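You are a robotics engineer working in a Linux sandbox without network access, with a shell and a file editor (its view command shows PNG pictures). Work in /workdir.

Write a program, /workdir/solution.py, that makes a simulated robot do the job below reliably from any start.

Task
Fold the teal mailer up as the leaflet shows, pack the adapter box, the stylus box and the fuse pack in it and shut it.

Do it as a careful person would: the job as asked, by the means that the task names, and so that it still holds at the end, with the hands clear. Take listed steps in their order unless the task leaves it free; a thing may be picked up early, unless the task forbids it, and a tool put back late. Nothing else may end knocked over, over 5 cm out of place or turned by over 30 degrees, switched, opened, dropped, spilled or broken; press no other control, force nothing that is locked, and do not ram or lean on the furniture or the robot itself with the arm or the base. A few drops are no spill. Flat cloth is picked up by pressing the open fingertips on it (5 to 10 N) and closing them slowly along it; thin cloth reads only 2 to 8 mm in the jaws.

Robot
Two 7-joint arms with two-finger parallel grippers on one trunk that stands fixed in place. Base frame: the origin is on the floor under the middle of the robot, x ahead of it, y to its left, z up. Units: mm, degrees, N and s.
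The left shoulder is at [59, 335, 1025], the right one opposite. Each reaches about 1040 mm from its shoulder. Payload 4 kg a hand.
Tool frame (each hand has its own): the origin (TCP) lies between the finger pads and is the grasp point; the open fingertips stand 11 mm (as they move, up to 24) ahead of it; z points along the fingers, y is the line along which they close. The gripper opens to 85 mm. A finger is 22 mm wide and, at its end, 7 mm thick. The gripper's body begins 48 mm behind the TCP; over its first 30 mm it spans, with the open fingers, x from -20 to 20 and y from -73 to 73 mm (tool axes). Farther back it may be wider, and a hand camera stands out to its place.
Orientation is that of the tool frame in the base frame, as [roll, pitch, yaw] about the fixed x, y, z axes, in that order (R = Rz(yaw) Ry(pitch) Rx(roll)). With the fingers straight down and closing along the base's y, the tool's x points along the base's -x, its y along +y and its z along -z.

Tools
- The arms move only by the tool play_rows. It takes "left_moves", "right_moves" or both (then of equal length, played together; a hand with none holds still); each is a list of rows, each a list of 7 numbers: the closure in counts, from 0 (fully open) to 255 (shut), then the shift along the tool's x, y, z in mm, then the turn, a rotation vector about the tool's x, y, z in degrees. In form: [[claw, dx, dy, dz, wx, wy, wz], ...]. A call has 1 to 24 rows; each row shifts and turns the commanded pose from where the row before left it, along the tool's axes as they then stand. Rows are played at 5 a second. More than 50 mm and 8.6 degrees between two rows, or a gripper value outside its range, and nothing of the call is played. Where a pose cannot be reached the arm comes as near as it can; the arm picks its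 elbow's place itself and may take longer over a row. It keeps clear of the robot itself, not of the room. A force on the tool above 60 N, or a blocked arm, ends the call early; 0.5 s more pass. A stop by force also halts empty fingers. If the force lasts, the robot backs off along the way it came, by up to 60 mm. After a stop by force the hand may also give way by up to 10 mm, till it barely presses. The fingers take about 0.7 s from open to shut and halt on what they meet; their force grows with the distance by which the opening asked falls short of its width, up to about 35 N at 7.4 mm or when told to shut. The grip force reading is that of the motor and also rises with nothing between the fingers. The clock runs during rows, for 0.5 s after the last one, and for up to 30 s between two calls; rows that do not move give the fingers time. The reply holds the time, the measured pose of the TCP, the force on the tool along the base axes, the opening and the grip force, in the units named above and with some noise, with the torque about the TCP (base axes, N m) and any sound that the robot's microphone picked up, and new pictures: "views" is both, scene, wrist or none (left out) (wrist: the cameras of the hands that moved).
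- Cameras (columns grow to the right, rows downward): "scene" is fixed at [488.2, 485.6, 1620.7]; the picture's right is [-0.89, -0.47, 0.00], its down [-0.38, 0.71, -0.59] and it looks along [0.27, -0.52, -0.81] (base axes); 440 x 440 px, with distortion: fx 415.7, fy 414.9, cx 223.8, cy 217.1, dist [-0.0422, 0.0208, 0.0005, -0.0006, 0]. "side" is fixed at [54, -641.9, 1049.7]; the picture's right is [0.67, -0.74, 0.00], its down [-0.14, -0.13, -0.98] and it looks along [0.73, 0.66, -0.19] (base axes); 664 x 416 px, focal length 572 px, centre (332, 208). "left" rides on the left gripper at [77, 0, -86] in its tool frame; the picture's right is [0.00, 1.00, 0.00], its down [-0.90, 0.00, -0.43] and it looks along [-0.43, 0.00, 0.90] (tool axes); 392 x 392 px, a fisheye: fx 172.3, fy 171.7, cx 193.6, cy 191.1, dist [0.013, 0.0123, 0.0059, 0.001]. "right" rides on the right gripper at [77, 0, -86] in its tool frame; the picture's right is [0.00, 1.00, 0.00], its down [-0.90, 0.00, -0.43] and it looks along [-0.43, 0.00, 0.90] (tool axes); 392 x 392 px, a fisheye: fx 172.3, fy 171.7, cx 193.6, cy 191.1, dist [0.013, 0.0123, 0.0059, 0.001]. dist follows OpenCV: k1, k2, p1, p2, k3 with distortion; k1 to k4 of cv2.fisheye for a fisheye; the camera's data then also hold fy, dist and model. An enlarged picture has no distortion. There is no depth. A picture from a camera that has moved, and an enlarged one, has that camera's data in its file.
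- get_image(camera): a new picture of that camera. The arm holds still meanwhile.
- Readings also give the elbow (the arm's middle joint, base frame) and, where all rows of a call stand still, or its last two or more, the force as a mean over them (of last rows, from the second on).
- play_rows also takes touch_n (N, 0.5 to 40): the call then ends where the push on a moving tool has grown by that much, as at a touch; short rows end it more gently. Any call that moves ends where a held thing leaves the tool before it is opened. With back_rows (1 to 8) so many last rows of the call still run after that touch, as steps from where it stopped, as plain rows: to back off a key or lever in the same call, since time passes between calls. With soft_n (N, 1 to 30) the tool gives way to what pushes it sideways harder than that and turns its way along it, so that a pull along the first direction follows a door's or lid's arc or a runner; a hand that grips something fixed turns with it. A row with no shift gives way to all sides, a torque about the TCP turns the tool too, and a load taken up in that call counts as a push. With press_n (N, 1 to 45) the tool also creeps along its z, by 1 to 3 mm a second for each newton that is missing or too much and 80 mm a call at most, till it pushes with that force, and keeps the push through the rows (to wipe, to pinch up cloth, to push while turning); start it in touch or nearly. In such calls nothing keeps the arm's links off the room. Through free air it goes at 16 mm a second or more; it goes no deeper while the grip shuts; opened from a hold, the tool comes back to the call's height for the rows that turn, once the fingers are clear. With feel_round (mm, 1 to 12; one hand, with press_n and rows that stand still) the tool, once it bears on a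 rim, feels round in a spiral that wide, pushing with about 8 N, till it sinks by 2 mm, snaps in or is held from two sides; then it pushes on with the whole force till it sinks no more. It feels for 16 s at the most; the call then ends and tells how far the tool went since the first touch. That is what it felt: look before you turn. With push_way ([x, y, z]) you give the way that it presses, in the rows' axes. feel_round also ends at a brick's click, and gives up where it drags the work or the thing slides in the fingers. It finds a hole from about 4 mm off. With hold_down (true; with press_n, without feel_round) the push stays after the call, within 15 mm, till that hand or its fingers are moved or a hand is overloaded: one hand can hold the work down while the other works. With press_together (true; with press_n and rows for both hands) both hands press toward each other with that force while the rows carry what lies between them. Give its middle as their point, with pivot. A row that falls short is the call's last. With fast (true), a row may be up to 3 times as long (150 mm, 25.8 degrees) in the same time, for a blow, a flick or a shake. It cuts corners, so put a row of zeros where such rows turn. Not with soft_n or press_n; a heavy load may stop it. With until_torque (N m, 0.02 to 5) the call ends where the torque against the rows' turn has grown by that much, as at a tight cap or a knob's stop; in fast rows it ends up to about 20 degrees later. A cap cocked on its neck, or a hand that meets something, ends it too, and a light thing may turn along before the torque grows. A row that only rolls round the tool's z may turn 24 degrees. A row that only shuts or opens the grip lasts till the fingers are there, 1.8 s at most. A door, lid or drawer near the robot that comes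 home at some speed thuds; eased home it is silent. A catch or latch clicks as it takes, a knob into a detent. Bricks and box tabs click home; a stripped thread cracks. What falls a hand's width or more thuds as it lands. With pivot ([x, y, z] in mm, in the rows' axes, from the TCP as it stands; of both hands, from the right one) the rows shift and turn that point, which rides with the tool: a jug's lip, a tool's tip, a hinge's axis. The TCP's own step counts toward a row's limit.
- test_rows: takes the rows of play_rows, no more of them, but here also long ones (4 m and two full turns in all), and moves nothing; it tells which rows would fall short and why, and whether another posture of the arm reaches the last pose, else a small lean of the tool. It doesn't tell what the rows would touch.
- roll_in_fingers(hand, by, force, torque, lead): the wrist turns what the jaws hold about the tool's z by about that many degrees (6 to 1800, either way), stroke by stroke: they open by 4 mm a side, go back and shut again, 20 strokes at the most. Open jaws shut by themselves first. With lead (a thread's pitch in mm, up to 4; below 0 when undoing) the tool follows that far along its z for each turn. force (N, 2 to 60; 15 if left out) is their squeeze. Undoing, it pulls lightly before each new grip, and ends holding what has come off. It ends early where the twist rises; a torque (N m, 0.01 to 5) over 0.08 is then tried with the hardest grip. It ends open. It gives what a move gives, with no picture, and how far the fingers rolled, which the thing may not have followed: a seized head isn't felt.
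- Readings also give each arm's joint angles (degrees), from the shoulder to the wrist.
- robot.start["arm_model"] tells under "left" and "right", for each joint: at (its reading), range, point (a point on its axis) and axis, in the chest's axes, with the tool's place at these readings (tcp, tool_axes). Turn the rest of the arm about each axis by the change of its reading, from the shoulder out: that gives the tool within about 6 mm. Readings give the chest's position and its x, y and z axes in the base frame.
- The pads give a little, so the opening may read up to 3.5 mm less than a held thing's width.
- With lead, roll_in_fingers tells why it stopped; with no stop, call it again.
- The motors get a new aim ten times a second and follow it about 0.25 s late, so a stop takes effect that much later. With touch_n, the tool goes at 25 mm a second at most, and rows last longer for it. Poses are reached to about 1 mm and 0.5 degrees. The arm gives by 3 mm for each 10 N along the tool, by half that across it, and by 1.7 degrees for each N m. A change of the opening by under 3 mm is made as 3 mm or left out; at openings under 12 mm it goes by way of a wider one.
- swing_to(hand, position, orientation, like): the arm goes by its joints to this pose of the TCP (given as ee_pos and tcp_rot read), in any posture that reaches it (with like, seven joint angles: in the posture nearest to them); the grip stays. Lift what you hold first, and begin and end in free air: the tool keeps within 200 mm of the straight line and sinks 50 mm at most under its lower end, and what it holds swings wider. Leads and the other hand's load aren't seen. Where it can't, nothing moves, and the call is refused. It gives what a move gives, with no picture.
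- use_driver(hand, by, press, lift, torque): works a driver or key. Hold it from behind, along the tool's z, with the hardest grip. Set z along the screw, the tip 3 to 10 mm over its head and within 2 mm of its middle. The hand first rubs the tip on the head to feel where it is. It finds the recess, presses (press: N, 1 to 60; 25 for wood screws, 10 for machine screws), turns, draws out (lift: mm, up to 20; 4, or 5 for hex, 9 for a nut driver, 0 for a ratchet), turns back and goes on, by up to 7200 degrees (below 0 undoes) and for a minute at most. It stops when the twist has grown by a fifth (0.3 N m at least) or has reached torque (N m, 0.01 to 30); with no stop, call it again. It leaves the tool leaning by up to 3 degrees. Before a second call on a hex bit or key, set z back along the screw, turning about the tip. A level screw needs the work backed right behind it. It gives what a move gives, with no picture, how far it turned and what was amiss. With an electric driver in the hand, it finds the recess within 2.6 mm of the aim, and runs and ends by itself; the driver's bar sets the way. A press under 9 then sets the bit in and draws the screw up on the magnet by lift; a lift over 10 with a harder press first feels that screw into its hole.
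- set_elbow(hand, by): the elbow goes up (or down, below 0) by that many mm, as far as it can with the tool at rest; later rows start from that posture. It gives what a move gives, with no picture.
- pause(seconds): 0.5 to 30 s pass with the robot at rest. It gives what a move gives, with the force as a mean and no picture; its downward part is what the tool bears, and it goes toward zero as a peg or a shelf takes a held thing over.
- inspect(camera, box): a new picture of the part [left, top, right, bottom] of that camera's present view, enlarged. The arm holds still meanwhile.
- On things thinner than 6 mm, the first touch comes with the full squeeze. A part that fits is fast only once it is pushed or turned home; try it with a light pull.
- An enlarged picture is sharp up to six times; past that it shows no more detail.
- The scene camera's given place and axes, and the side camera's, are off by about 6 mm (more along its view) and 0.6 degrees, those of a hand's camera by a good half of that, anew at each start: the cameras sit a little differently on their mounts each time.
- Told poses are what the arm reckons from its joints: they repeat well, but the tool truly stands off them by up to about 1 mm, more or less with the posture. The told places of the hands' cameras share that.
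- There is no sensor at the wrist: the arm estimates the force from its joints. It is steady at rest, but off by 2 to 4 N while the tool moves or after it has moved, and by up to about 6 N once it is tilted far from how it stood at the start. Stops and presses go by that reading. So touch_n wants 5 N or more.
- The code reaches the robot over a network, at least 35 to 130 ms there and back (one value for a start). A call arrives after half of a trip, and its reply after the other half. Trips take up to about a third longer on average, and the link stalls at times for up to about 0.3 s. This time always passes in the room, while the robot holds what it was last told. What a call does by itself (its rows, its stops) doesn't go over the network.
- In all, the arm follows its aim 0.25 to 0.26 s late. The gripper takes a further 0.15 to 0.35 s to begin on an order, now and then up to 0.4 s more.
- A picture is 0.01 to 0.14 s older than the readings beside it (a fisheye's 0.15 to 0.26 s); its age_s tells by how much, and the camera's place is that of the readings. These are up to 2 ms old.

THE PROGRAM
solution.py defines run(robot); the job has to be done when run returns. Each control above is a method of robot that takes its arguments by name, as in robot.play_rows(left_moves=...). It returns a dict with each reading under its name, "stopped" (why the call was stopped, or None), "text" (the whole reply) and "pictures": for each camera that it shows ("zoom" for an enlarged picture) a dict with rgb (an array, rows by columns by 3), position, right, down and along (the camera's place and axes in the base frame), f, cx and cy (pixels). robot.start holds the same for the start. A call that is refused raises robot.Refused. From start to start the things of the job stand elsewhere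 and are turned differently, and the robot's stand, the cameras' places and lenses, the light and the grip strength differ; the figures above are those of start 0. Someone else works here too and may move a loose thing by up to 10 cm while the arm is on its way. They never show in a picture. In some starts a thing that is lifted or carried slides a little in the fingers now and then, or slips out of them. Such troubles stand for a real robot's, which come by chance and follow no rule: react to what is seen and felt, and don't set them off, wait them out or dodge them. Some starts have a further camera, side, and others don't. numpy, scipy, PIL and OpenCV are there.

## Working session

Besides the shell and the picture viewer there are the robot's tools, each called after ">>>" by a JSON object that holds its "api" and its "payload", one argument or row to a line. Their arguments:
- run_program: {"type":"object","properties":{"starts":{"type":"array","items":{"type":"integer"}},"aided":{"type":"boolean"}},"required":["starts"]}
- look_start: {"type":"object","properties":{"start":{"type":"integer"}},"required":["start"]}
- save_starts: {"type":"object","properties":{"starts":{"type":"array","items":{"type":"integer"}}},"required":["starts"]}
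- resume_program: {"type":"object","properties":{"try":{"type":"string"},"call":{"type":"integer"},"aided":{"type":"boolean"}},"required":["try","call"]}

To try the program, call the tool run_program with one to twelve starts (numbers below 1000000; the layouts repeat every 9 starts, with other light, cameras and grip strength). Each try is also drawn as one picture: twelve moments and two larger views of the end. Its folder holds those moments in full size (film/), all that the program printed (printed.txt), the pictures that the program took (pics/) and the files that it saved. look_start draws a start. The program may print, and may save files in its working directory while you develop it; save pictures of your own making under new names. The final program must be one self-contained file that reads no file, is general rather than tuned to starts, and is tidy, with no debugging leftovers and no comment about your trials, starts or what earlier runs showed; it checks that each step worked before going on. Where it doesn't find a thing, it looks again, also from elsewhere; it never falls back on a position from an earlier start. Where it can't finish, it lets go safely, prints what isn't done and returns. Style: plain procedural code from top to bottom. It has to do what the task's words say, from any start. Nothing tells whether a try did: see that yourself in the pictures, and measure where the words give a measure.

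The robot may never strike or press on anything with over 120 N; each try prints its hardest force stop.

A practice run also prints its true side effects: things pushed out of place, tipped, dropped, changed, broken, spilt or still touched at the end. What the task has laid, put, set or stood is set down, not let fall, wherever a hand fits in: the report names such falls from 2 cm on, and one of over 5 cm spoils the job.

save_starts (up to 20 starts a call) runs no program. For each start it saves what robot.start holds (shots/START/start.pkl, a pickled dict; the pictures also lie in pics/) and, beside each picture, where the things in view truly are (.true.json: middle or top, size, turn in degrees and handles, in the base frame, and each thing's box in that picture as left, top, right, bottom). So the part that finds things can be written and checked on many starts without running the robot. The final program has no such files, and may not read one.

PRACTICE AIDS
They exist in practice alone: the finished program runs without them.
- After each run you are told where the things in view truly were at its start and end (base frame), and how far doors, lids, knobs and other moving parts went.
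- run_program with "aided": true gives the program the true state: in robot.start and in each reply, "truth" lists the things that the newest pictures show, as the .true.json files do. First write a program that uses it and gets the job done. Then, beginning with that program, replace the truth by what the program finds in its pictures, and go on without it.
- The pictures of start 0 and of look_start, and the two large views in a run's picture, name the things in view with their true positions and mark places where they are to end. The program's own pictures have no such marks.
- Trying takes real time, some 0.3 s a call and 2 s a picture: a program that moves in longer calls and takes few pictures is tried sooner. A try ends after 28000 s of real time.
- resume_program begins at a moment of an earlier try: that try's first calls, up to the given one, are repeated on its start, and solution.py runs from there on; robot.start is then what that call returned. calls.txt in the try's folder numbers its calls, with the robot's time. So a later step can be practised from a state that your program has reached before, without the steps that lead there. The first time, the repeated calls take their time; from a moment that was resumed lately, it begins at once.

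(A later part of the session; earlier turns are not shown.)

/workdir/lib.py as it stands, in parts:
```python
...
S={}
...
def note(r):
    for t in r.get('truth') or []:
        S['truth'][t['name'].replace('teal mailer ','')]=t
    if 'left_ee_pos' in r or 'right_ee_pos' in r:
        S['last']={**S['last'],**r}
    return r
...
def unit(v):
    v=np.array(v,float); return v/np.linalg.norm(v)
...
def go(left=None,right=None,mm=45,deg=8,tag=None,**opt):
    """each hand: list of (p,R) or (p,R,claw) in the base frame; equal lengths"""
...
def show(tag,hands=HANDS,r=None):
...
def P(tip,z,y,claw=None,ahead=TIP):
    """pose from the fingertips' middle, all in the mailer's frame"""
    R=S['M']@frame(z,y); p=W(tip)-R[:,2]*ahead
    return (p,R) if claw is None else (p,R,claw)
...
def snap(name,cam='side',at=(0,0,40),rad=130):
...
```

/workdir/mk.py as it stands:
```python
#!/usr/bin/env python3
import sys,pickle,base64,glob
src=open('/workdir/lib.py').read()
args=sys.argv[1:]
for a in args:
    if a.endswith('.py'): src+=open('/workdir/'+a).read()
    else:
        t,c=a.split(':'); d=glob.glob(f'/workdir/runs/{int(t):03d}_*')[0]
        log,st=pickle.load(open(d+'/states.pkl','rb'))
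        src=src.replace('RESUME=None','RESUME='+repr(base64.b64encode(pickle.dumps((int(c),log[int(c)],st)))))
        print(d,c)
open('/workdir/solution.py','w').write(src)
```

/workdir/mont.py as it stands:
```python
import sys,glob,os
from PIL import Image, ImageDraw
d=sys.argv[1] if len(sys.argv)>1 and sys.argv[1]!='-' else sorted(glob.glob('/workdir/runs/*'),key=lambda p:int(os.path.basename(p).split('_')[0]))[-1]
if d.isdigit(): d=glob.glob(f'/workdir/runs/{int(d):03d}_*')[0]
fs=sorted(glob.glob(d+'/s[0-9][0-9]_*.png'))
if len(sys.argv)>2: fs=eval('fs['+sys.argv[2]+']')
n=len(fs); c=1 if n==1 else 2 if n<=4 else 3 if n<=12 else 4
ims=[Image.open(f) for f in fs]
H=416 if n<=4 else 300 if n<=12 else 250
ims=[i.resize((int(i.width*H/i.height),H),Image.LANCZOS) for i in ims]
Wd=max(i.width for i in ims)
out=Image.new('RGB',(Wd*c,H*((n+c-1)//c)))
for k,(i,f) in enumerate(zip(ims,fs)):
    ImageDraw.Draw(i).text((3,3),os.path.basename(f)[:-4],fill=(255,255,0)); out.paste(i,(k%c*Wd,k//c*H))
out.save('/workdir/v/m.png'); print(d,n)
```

>>> {"api": "run_program", "payload": {
  "starts": [2],
  "aided": true
}}

```text
start 2: the program ran to its end; ended at 66 s after 40 calls; force stops 0; side effects: post box is still touched; picture: runs/014_start2/film.png
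truly, at the start (base frame, mm): teal mailer middle [615.0, -17.0, 741.0], turned -82.0 degrees; adapter box middle [689.0, 249.0, 748.0], turned -95.0 degrees; teal mailer inside top [619.0, -16.0, 743.0], turned -82.0 degrees; stylus box middle [758.0, 260.0, 748.0], turned -81.0 degrees; fuse pack middle [781.0, -315.0, 748.0], turned -134.0 degrees; teal mailer right front ear middle [550.0, -139.0, 741.0], turned to -0.0 degrees (shut 90.0, open 0.0); teal mailer right inner wall middle [641.0, -209.0, 741.0], turned to -0.0 degrees (shut 90.0, open 0.0); teal mailer right wall top middle [637.0, -175.0, 741.0], turned to -0.0 degrees (shut 90.0, open 0.0); teal mailer left front ear middle [519.0, 84.0, 741.0], turned to -0.0 degrees (shut 90.0, open 0.0); teal mailer right outer wall middle [632.0, -140.0, 741.0], turned to -0.0 degrees (shut 90.0, open 0.0); teal mailer left inner wall middle [589.0, 175.0, 741.0], turned to -0.0 degrees (shut 90.0, open 0.0); teal mailer left wall top middle [593.0, 142.0, 741.0], turned to -0.0 degrees (shut 90.0, open 0.0); teal mailer left outer wall middle [598.0, 107.0, 741.0], turned to -0.0 degrees (shut 90.0, open 0.0); teal mailer front wall middle [533.0, -28.0, 741.0], turned to 0.0 degrees (shut 90.0, open 0.0); teal mailer right back ear middle [711.0, -117.0, 741.0], turned to 0.0 degrees (shut 90.0, open 0.0); teal mailer left back ear middle [681.0, 106.0, 741.0], turned to 0.0 degrees (shut 90.0, open 0.0)
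truly, at the end (base frame, mm): teal mailer middle [616.0, -16.0, 741.0], turned -82.0 degrees; adapter box middle [689.0, 249.0, 748.0], turned -95.0 degrees; teal mailer inside top [620.0, -16.0, 743.0], turned -82.0 degrees; stylus box middle [758.0, 260.0, 748.0], turned -81.0 degrees; fuse pack middle [781.0, -315.0, 748.0], turned -134.0 degrees; teal mailer left inner wall middle [589.0, 175.0, 750.0], turned to 2.9 degrees (shut 90.0, open 0.0); teal mailer left wall top middle [594.0, 142.0, 742.0], turned to 9.8 degrees (shut 90.0, open 0.0); teal mailer back wall middle [698.0, -5.0, 741.0], turned to 0.0 degrees (shut 90.0, open 0.0); teal mailer front wall middle [534.0, -28.0, 741.0], turned to 0.0 degrees (shut 90.0, open 0.0); teal mailer left outer wall middle [599.0, 108.0, 742.0], turned to 0.2 degrees (shut 90.0, open 0.0); teal mailer right outer wall middle [633.0, -140.0, 741.0], turned to 0.0 degrees (shut 90.0, open 0.0); teal mailer left front ear middle [520.0, 84.0, 742.0], turned to 0.0 degrees (shut 90.0, open 0.0); teal mailer right back ear middle [712.0, -117.0, 742.0], turned to 0.0 degrees (shut 90.0, open 0.0); teal mailer right front ear middle [550.0, -139.0, 742.0], turned to 0.0 degrees (shut 90.0, open 0.0); teal mailer right wall top middle [638.0, -175.0, 742.0], turned to -0.0 degrees (shut 90.0, open 0.0); teal mailer left back ear middle [681.0, 106.0, 742.0], turned to 0.0 degrees (shut 90.0, open 0.0)
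truly, parts that move: teal mailer right front ear turns from 90 (shut) to 0 (open) degrees: -0 at the start, -0 to -0 on the way, 0 at the end; teal mailer right inner wall turns from 90 (shut) to 0 (open) degrees: -0 at the start, -0 to -0 on the way, -0 at the end; teal mailer right wall top turns from 90 (shut) to 0 (open) degrees: -0 at the start, -0 to -0 on the way, -0 at the end; teal mailer left front ear turns from 90 (shut) to 0 (open) degrees: -0 at the start, -0 to -0 on the way, 0 at the end; teal mailer right outer wall turns from 90 (shut) to 0 (open) degrees: -0 at the start, -0 to -0 on the way, 0 at the end; teal mailer left inner wall turns from 90 (shut) to 0 (open) degrees: -0 at the start, -0 to 16.6 on the way, 2.9 at the end; teal mailer left wall top turns from 90 (shut) to 0 (open) degrees: -0 at the start, -0 to 28.8 on the way, 9.8 at the end; teal mailer left outer wall turns from 90 (shut) to 0 (open) degrees: -0 at the start, -0 to 8.8 on the way, 0.2 at the end
] t=42.6 l: [-25.4 178.1  39.2] err [-1.  4. -1.] 0.3 F [-0.5  6.4 -0.3] w 85.1 | 4.1 7.8 7.6 | [0.1 1.  1. ] -82.0 0
#22 [arc 45] t=44.5 l: [-25.3 163.9  59.2] err [-0.7  2.7  0.5] 0.3 F [0.4 5.4 1.6] w 85.1 | 0.6 27.0 16.6 | [0.1 1.  1. ] -82.0 0
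  angles o3 {'left inner wall': 17, 'left outer wall': 1, 'left wall top': 27} base [0.1 1.  1. ] -82.0 0
#24 [away] t=46.3 l: [-24.9 188.3  73.2] err [ 0.1  0.2 -0. ] 0.2 F [0.5 0.6 0.7] w 85.1 | 0.0 7.0 1.2 | [0.1 1.  1. ] -82.0 0
#25 [at] t=47.3 l: [-25.  188.4  22.6] err [-0.1  0.2 -0.6] 0.2 F [0.4 0.5 0.7] w 85.1 | 0.0 7.0 1.2 | [0.1 1.  1. ] -82.0 0
#26 [low] t=49.4 l: [-24.4 187.6  13.1] err [0.5 0.5 0.4] 0.2 F [1.8 1.  4. ] w 85.1 | 0.0 7.0 1.2 | [0.1 1.  1. ] -82.0 0
#27 [in] t=51.0 l: [-25.3 181.3  13. ] err [-0.9  4.1  0.3] 0.3 F [-0.1  6.4  3.3] w 85.1 | -0.0 6.9 1.2 | [0.1 1.  1. ] -82.0 0
#28 [arc 10] t=52.4 l: [-25.2 179.3  22.4] err [-0.6  3.1 -1.6] 0.2 F [2.4 5.4 0.7] w 85.1 | -0.0 11.7 4.9 | [1.1 0.9 1. ] -82.0 0
#29 [arc 25] t=54.1 l: [-25.4 173.8  38.8] err [-0.8  2.7 -1.4] 0.2 F [1.5 4.2 1.7] w 85.1 | 1.9 18.6 9.7 | [1.1 0.9 1. ] -82.0 0
#30 [arc 45] t=56.1 l: [-25.5 160.6  57.5] err [-0.8  2.4 -1.2] 0.1 F [-0.4  4.4  2.5] w 85.1 | 3.8 28.8 16.3 | [1.1 0.9 1. ] -82.0 0
  angles o6 {'left inner wall': 16, 'left outer wall': 4, 'left wall top': 29} base [1.1 0.9 1. ] -82.0 0
#32 [away] t=58.0 l: [-24.2 188.   73.3] err [0.8 0.  0.1] 0.3 F [0.2 0.6 1.4] w 85.1 | 0.2 9.6 2.9 | [1.1 0.9 1. ] -82.0 0
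#33 [at] t=58.9 l: [-24.6 188.6  23.1] err [ 0.3  0.7 -0.1] 0.2 F [-0.4  1.3  1.1] w 85.1 | 0.2 9.6 2.9 | [1.1 0.9 1. ] -82.0 0
#34 [low] t=60.3 l: [-24.4 187.1  13. ] err [0.6 0.2 0.3] 0.2 F [1.4 1.6 2.5] w 85.1 | 0.2 9.6 2.9 | [1.1 0.9 1. ] -82.0 0
#35 [in] t=61.9 l: [-24.6 180.1  12.9] err [0.  3.2 0.2] 0.3 F [0.6 6.2 3.1] w 85.1 | -0.0 9.8 3.1 | [1.1 0.9 1. ] -82.0 0
#36 [arc 10] t=62.8 l: [-25.  177.4  23.1] err [-0.2  1.3 -0.9] 0.1 F [0.7 4.3 0.3] w 85.1 | 0.1 15.3 6.7 | [1.1 0.9 1. ] -82.0 0
#37 [arc 25] t=63.8 l: [-25.1 171.   40.3] err [-0.1  0.1  0.1] 0.1 F [-0.1  3.   1. ] w 85.1 | 4.7 19.7 9.6 | [1.1 0.9 1. ] -82.0 0
#38 [arc 45] t=65.0 l: [-25.  158.2  59.1] err [-0.   0.2  0.4] 0.3 F [1.2 3.6 1.1] w 85.1 | 8.8 27.2 14.7 | [1.1 0.9 1. ] -82.0 0
  angles o6 {'left inner wall': 15, 'left outer wall': 9, 'left wall top': 27} base [1.1 0.9 1. ] -82.0 0
#40 [away] t=66.1 l: [-24.5 188.   73.3] err [0.5 0.1 0.1] 0.3 F [0.6 1.4 0.2] w 85.1 | 0.2 9.8 2.9 | [1.1 0.9 1. ] -82.0 0
calls 40 real 102
```

```bash
cd /workdir; python3 mont.py; grep -v '^left_\|^right_\|^chest' $(ls -d runs/*|tail -1)/printed.txt | head -14
```

```text
/workdir/runs/014_start2 3
frame [615. -17. 740.] 7.71
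30 75.2; 60 65.1; 90 55.2; 120 45.3; 150 35.2; 180 25.3; 200 18.4; 220 11.3; 240 4.8; 255 0.0; 0 85.1; 
swing right want [  6.4  50.1 -25.   64.   -0.5  63.5  75.7] got [6.3, 50.1, -25.7, 64.0, 0.4, 63.5, 75.1]
#12 [None] t=21.5 r: [ -0.2 -23.8 160.6] err [-0.2 -0.1  0.3] 0.2 F [-1.  -0.3  0.2] w 85.1 | -0.0 -0.0 -0.0 | [0. 0. 1.] -82.0 0
swing left want [  1.3  38.7 -25.   82.4  14.5  60.9 -35.8] got [1.8, 38.5, -23.9, 82.5, 13.7, 60.6, -35.0]
#13 [None] t=31.4 l: [-25.  192.8 163.2] err [ 0.1 -0.3 -0. ] 0.2 F [1.2 0.5 1.1] w 85.1 | -0.0 -0.0 -0.0 | [0. 0. 1.] -82.0 0
#14 [down] t=32.7 l: [-25.5 190.4  33.1] err [-0.5  0.2 -0.1] 0.2 F [0.5 1.5 0.3] w 85.1 r: [  0.3 -23.7  30.2] err [ 0.3  0.1 -0.1] 0.3 F [-1.   0.2 -1. ] w 85.1 | -0.0 -0.0 -0.0 | [0. 0. 1.] -82.0 0
#15 [near] t=34.1 r: [  0.2 -23.6  16.5] err [0.2 0.1 2.2] 0.2 F [-0.4  0.1  3.3] w 85.1 | 0.0 -0.0 -0.0 | [0. 0. 1.] -82.0 0
#16 [hold] t=35.9 r: [  1.  -23.7  15.9] err [1.  0.2 1.6] 0.2 F [-7.  -3.9 24.7] w 85.6 | 0.0 -0.0 -0.0 | [0.1 1.  1. ] -82.0 0
clock: 35.9
right joints allow a turn about the tool's z of: [290.0, -130.0]
#17 [at] t=36.6 l: [-25.5 187.9  23.7] err [-0.5 -0.3  0.5] 0.2 F [0.4 1.  1.4] w 85.1 | 0.0 -0.0 -0.0 | [0.1 1.  1. ] -82.0 0
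#18 [low] t=38.0 l: [-25.3 187.5  13.3] err [-0.3  0.3  0.6] 0.2 F [-0.2  1.5  1. ] w 85.1 | 0.0 -0.0 -0.0 | [0.1 1.  1. ] -82.0 0
#19 [in] t=39.4 l: [-25.7 182.4  13.2] err [-1.   2.2  0.5] 0.1 F [-0.8  3.7  2.6] w 85.1 | 0.0 -0.0 -0.0 | [0.1 1.  1. ] -82.0 0
```

View /workdir/v/m.png

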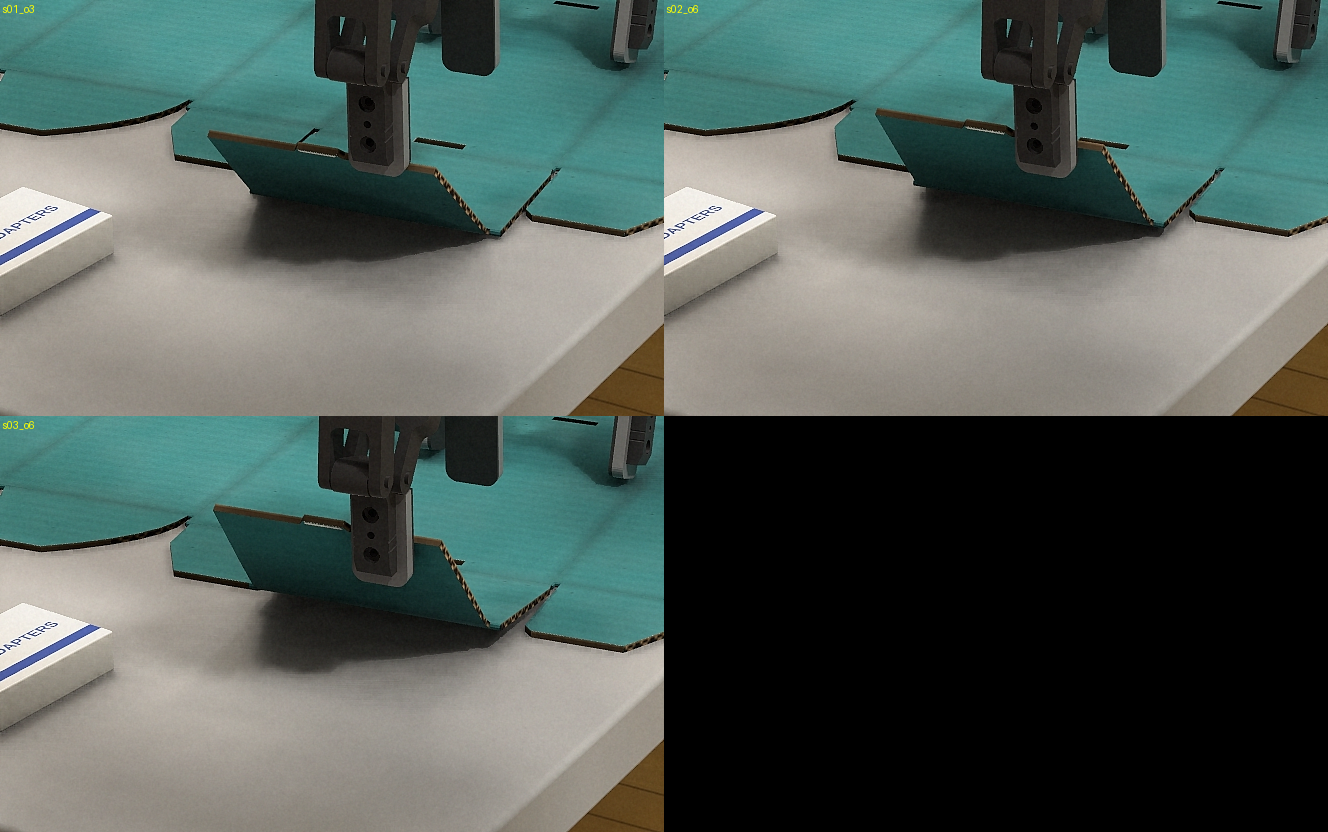

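```bash
cd /workdir
cat >> lib.py <<'E'
DN=np.array([0,0,-1.])
def hold(h,n=25,tag='hold',rows=5):
    return go(**{h:[S['cmd'][h]]*rows},press_n=n,push_way=list(map(float,S['cmd'][h][1].T@DN)),hold_down=True,tag=tag)
E
cat > e5.py <<'E'
def main(robot):
    S['watch']=['front wall','left front ear','back wall']
    zr=unit([0,0.9,-1])
    zl=unit([1,0,-1]); y=[-1,0,0]
    def tip(a,r=48,zl=zl):
        t=np.radians(a); return P([6-51.5-r*np.cos(t)-5*np.sin(t),30,1.5+r*np.sin(t)-3*np.cos(t)],zl,y,255)
    go(right=[P([35,-10,15],zr,[1,0,0]),P([85,10,15],zr,[1,0,0]),P([85,10,8],zr,[1,0,0])],tag='off')
    hold('right')
    z2=unit([0.6,0,-1])
    go(left=[tip(a) for a in range(50,111,10)],tag='110')
    for top,wait in ((130,0),(130,0),(130,10),(150,0),(170,0),(185,0)):
        go(left=[tip(a,zl=z2) for a in range(110,top+1,10)]+[tip(top,zl=z2)]*2,tag=f'push {top}')
        if wait: note(robot.pause(seconds=wait)); show('wait',['left'])
        if top>160: snap(f'p{top}',at=(-40,20,20),rad=80)
        go(left=[tip(a,zl=z2) for a in range(top,109,-10)]+[tip(a) for a in range(100,69,-10)],tag='rel')
    snap('end',at=(-40,20,20),rad=80)
E
./mk.py e5.py 12:34
```

```text
/workdir/runs/012_start4 34
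```

>>> {"api": "resume_program", "payload": {
  "try": "012_start4",
  "call": 34,
  "aided": true
}}

```text
start 4: the program ran to its end; ended at 119 s after 20 calls; force stops 0; side effects: post box back is still touched; picture: runs/015_start4/film.png
truly, at the start (base frame, mm): teal mailer middle [612.0, 42.0, 741.0], turned -80.0 degrees; adapter box middle [686.0, 264.0, 748.0], turned -105.0 degrees; teal mailer inside top [616.0, 43.0, 743.0], turned -80.0 degrees; stylus box middle [774.0, 272.0, 748.0], turned -94.0 degrees; fuse pack middle [736.0, -339.0, 748.0], turned -124.0 degrees; teal mailer right front ear middle [550.0, -82.0, 741.0], turned to -0.0 degrees (shut 90.0, open 0.0); teal mailer right wall top middle [639.0, -115.0, 741.0], turned to -0.0 degrees (shut 90.0, open 0.0); teal mailer left inner wall middle [579.0, 233.0, 741.0], turned to -0.0 degrees (shut 90.0, open 0.0); teal mailer right outer wall middle [633.0, -81.0, 741.0], turned to -0.0 degrees (shut 90.0, open 0.0); teal mailer left front ear middle [512.0, 139.0, 741.0], turned to -0.0 degrees (shut 90.0, open 0.0); teal mailer right inner wall middle [645.0, -149.0, 741.0], turned to -0.0 degrees (shut 90.0, open 0.0); teal mailer left wall top middle [585.0, 200.0, 741.0], turned to -0.0 degrees (shut 90.0, open 0.0); teal mailer left outer wall middle [591.0, 166.0, 741.0], turned to -0.0 degrees (shut 90.0, open 0.0); teal mailer front wall middle [530.0, 28.0, 741.0], turned to 0.0 degrees (shut 90.0, open 0.0); teal mailer right back ear middle [711.0, -55.0, 741.0], turned to 0.0 degrees (shut 90.0, open 0.0); teal mailer left back ear middle [673.0, 167.0, 741.0], turned to 0.0 degrees (shut 90.0, open 0.0)
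truly, at the end (base frame, mm): teal mailer middle [597.0, 45.0, 742.0], turned -85.0 degrees; adapter box middle [686.0, 264.0, 748.0], turned -105.0 degrees; teal mailer inside top [601.0, 45.0, 743.0], turned -85.0 degrees; stylus box middle [774.0, 272.0, 748.0], turned -94.0 degrees; fuse pack middle [736.0, -339.0, 748.0], turned -124.0 degrees; teal mailer back wall middle [680.0, 52.0, 741.0], turned to 0.6 degrees (shut 90.0, open 0.0); teal mailer front wall middle [544.0, 40.0, 774.0], turned to 86.1 degrees (shut 90.0, open 0.0); teal mailer lid middle [761.0, 59.0, 742.0], turned to 0.2 degrees (shut 90.0, open 0.0); teal mailer left front ear middle [529.0, 151.0, 772.0], turned to -12.4 degrees (shut 90.0, open 0.0); teal mailer right back ear middle [688.0, -60.0, 742.0], turned to 0.6 degrees (shut 90.0, open 0.0); teal mailer left back ear middle [668.0, 164.0, 742.0], turned to 0.6 degrees (shut 90.0, open 0.0); teal mailer right lid wing middle [770.0, -45.0, 742.0], turned to 0.3 degrees (shut 90.0, open 0.0); teal mailer right outer wall middle [608.0, -80.0, 742.0], turned to 0.3 degrees (shut 90.0, open 0.0); teal mailer left lid wing middle [751.0, 164.0, 742.0], turned to 0.2 degrees (shut 90.0, open 0.0); teal mailer right front ear middle [549.0, -72.0, 772.0], turned to -12.4 degrees (shut 90.0, open 0.0); teal mailer left outer wall middle [586.0, 169.0, 742.0], turned to 0.3 degrees (shut 90.0, open 0.0)
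truly, parts that move: teal mailer right front ear turns from 90 (shut) to 0 (open) degrees: -0 at the start, -22.9 to -0 on the way, -12.4 at the end; teal mailer right wall top turns from 90 (shut) to 0 (open) degrees: -0 at the start, -0 to -0 on the way, -0 at the end; teal mailer left inner wall turns from 90 (shut) to 0 (open) degrees: -0 at the start, -0 to -0 on the way, -0 at the end; teal mailer right outer wall turns from 90 (shut) to 0 (open) degrees: -0 at the start, -0 to 0.7 on the way, 0.3 at the end; teal mailer left front ear turns from 90 (shut) to 0 (open) degrees: -0 at the start, -22.9 to -0 on the way, -12.4 at the end; teal mailer right inner wall turns from 90 (shut) to 0 (open) degrees: -0 at the start, -0 to -0 on the way, -0 at the end; teal mailer left wall top turns from 90 (shut) to 0 (open) degrees: -0 at the start, -0 to -0 on the way, 0 at the end; teal mailer left outer wall turns from 90 (shut) to 0 (open) degrees: -0 at the start, -0 to 0.6 on the way, 0.3 at the end
-84.0 0
#36 [hold] t=69.7 r: [86.  -5.6 27.1] err [1.  0.6 1.3] 0.6 F [-8.2 -4.9 24.3] w 0.0 | 55.4 -0.0 0.0 | [6.1 1.5 2. ] -84.0 0
#37 [110] t=71.7 l: [-51.8  30.7  65.1] err [-1.1  0.6  0.5] 0.2 F [-2.   2.3  3.2] w 0.0 | 104.1 -0.0 3.0 | [7.2 2.4 4. ] -84.0 3
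#38 [push 130] t=73.8 l: [-32.1  30.   62.1] err [-1.2 -0.1  1.3] 0.3 F [-3.2  0.4  4.5] w 0.0 | 125.1 -0.0 2.5 | [7.2 2.4 4. ] -84.0 2
#39 [rel] t=76.3 l: [-83.5  30.1  63.6] err [0.  0.1 1.1] 0.1 F [ 0.3 -2.4  1.6] w 0.0 | 70.7 -0.0 1.2 | [7.3 3.4 3. ] -84.0 1
#40 [push 130] t=78.5 l: [-32.2  29.9  61.4] err [-1.3 -0.3  0.6] 0.3 F [-3.7 -0.6  2.3] w 0.0 | 125.5 -0.0 3.0 | [8.3 3.3 4. ] -84.0 3
#41 [rel] t=81.1 l: [-83.8  29.8  62.8] err [-0.2 -0.3  0.3] 0.2 F [0.5 0.5 2.9] w 0.0 | 70.6 -0.0 0.7 | [8.3 3.3 2. ] -84.0 1
#42 [push 130] t=83.5 l: [-32.6  28.7  61.6] err [-1.6 -1.5  0.8] 0.3 F [-4.6 -1.3  1.6] w 0.0 | 124.8 -0.0 2.9 | [8.3 3.3 4. ] -84.0 3
#43 [wait] t=94.0 l: [-32.4  28.9  61.6] err [-1.4 -1.3  0.8] 0.3 F [-4.5 -0.9  1.8] w 0.0 | 124.9 -0.0 2.9 | [8.3 3.3 4. ] -84.0 3
#44 [rel] t=96.9 l: [-83.5  30.   63. ] err [0.  0.  0.5] 0.3 F [1.5 0.1 1.9] w 0.0 | 73.5 -0.0 0.6 | [8.3 3.3 2. ] -84.0 1
#45 [push 150] t=99.9 l: [-22.9  30.3  50.5] err [-4.1 -0.1  1.8] 0.2 F [-9.3  2.1  5. ] w 0.0 | 139.1 -4.6 -0.0 | [10.4  4.1  1. ] -85.0 0
#46 [rel] t=103.5 l: [-83.7  30.2  63.4] err [-0.2  0.1  0.9] 0.4 F [1.1 0.9 1.5] w 0.0 | 78.0 -1.0 0.4 | [10.4  4.1  2. ] -85.0 0
#47 [push 170] t=106.8 l: [-17.2  29.4  46.8] err [-5.6 -1.1 13.4] 0.7 F [-17.7   3.9  25. ] w 0.0 | 144.3 -12.7 -0.0 | [13.4  3.9  1. ] -85.0 0
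  angles p170 {'front wall': 145, 'left back ear': 1, 'left front ear': -15, 'right back ear': 1, 'right front ear': -15} base [13.4  3.9  1. ] -85.0 0
#50 [rel] t=111.3 l: [-83.7  30.4  63.8] err [-0.2  0.3  1.3] 0.2 F [-1.5 -0.5  2.9] w 0.0 | 82.7 -6.2 0.5 | [13.4  3.9  2. ] -85.0 0
#51 [push 185] t=114.7 l: [-15.4  30.   44.1] err [-5.8 -0.5 23.2] 1.2 F [-23.1   9.6  44.2] w 0.0 | 148.3 -22.2 -0.0 | [14.4  3.8  1. ] -85.0 0
  angles p185 {'front wall': 149, 'left back ear': 1, 'left front ear': -23, 'right back ear': 1, 'right front ear': -23} base [14.4  3.8  1. ] -85.0 0
#53 [rel] t=119.1 l: [-84.2  29.9  63.5] err [-0.6 -0.2  1. ] 0.2 F [-0.  -0.3  2.7] w 0.0 | 86.1 -12.4 0.6 | [14.4  3.8  2. ] -85.0 1
  angles end {'back wall': 1, 'front wall': 86, 'left back ear': 1, 'left front ear': -12, 'right back ear': 1, 'right front ear': -12} base [14.4  3.8  2. ] -85.0 1
calls 54 real 110
```

```bash
cd /workdir; python3 mont.py
```

```text
/workdir/runs/015_start4 3
```

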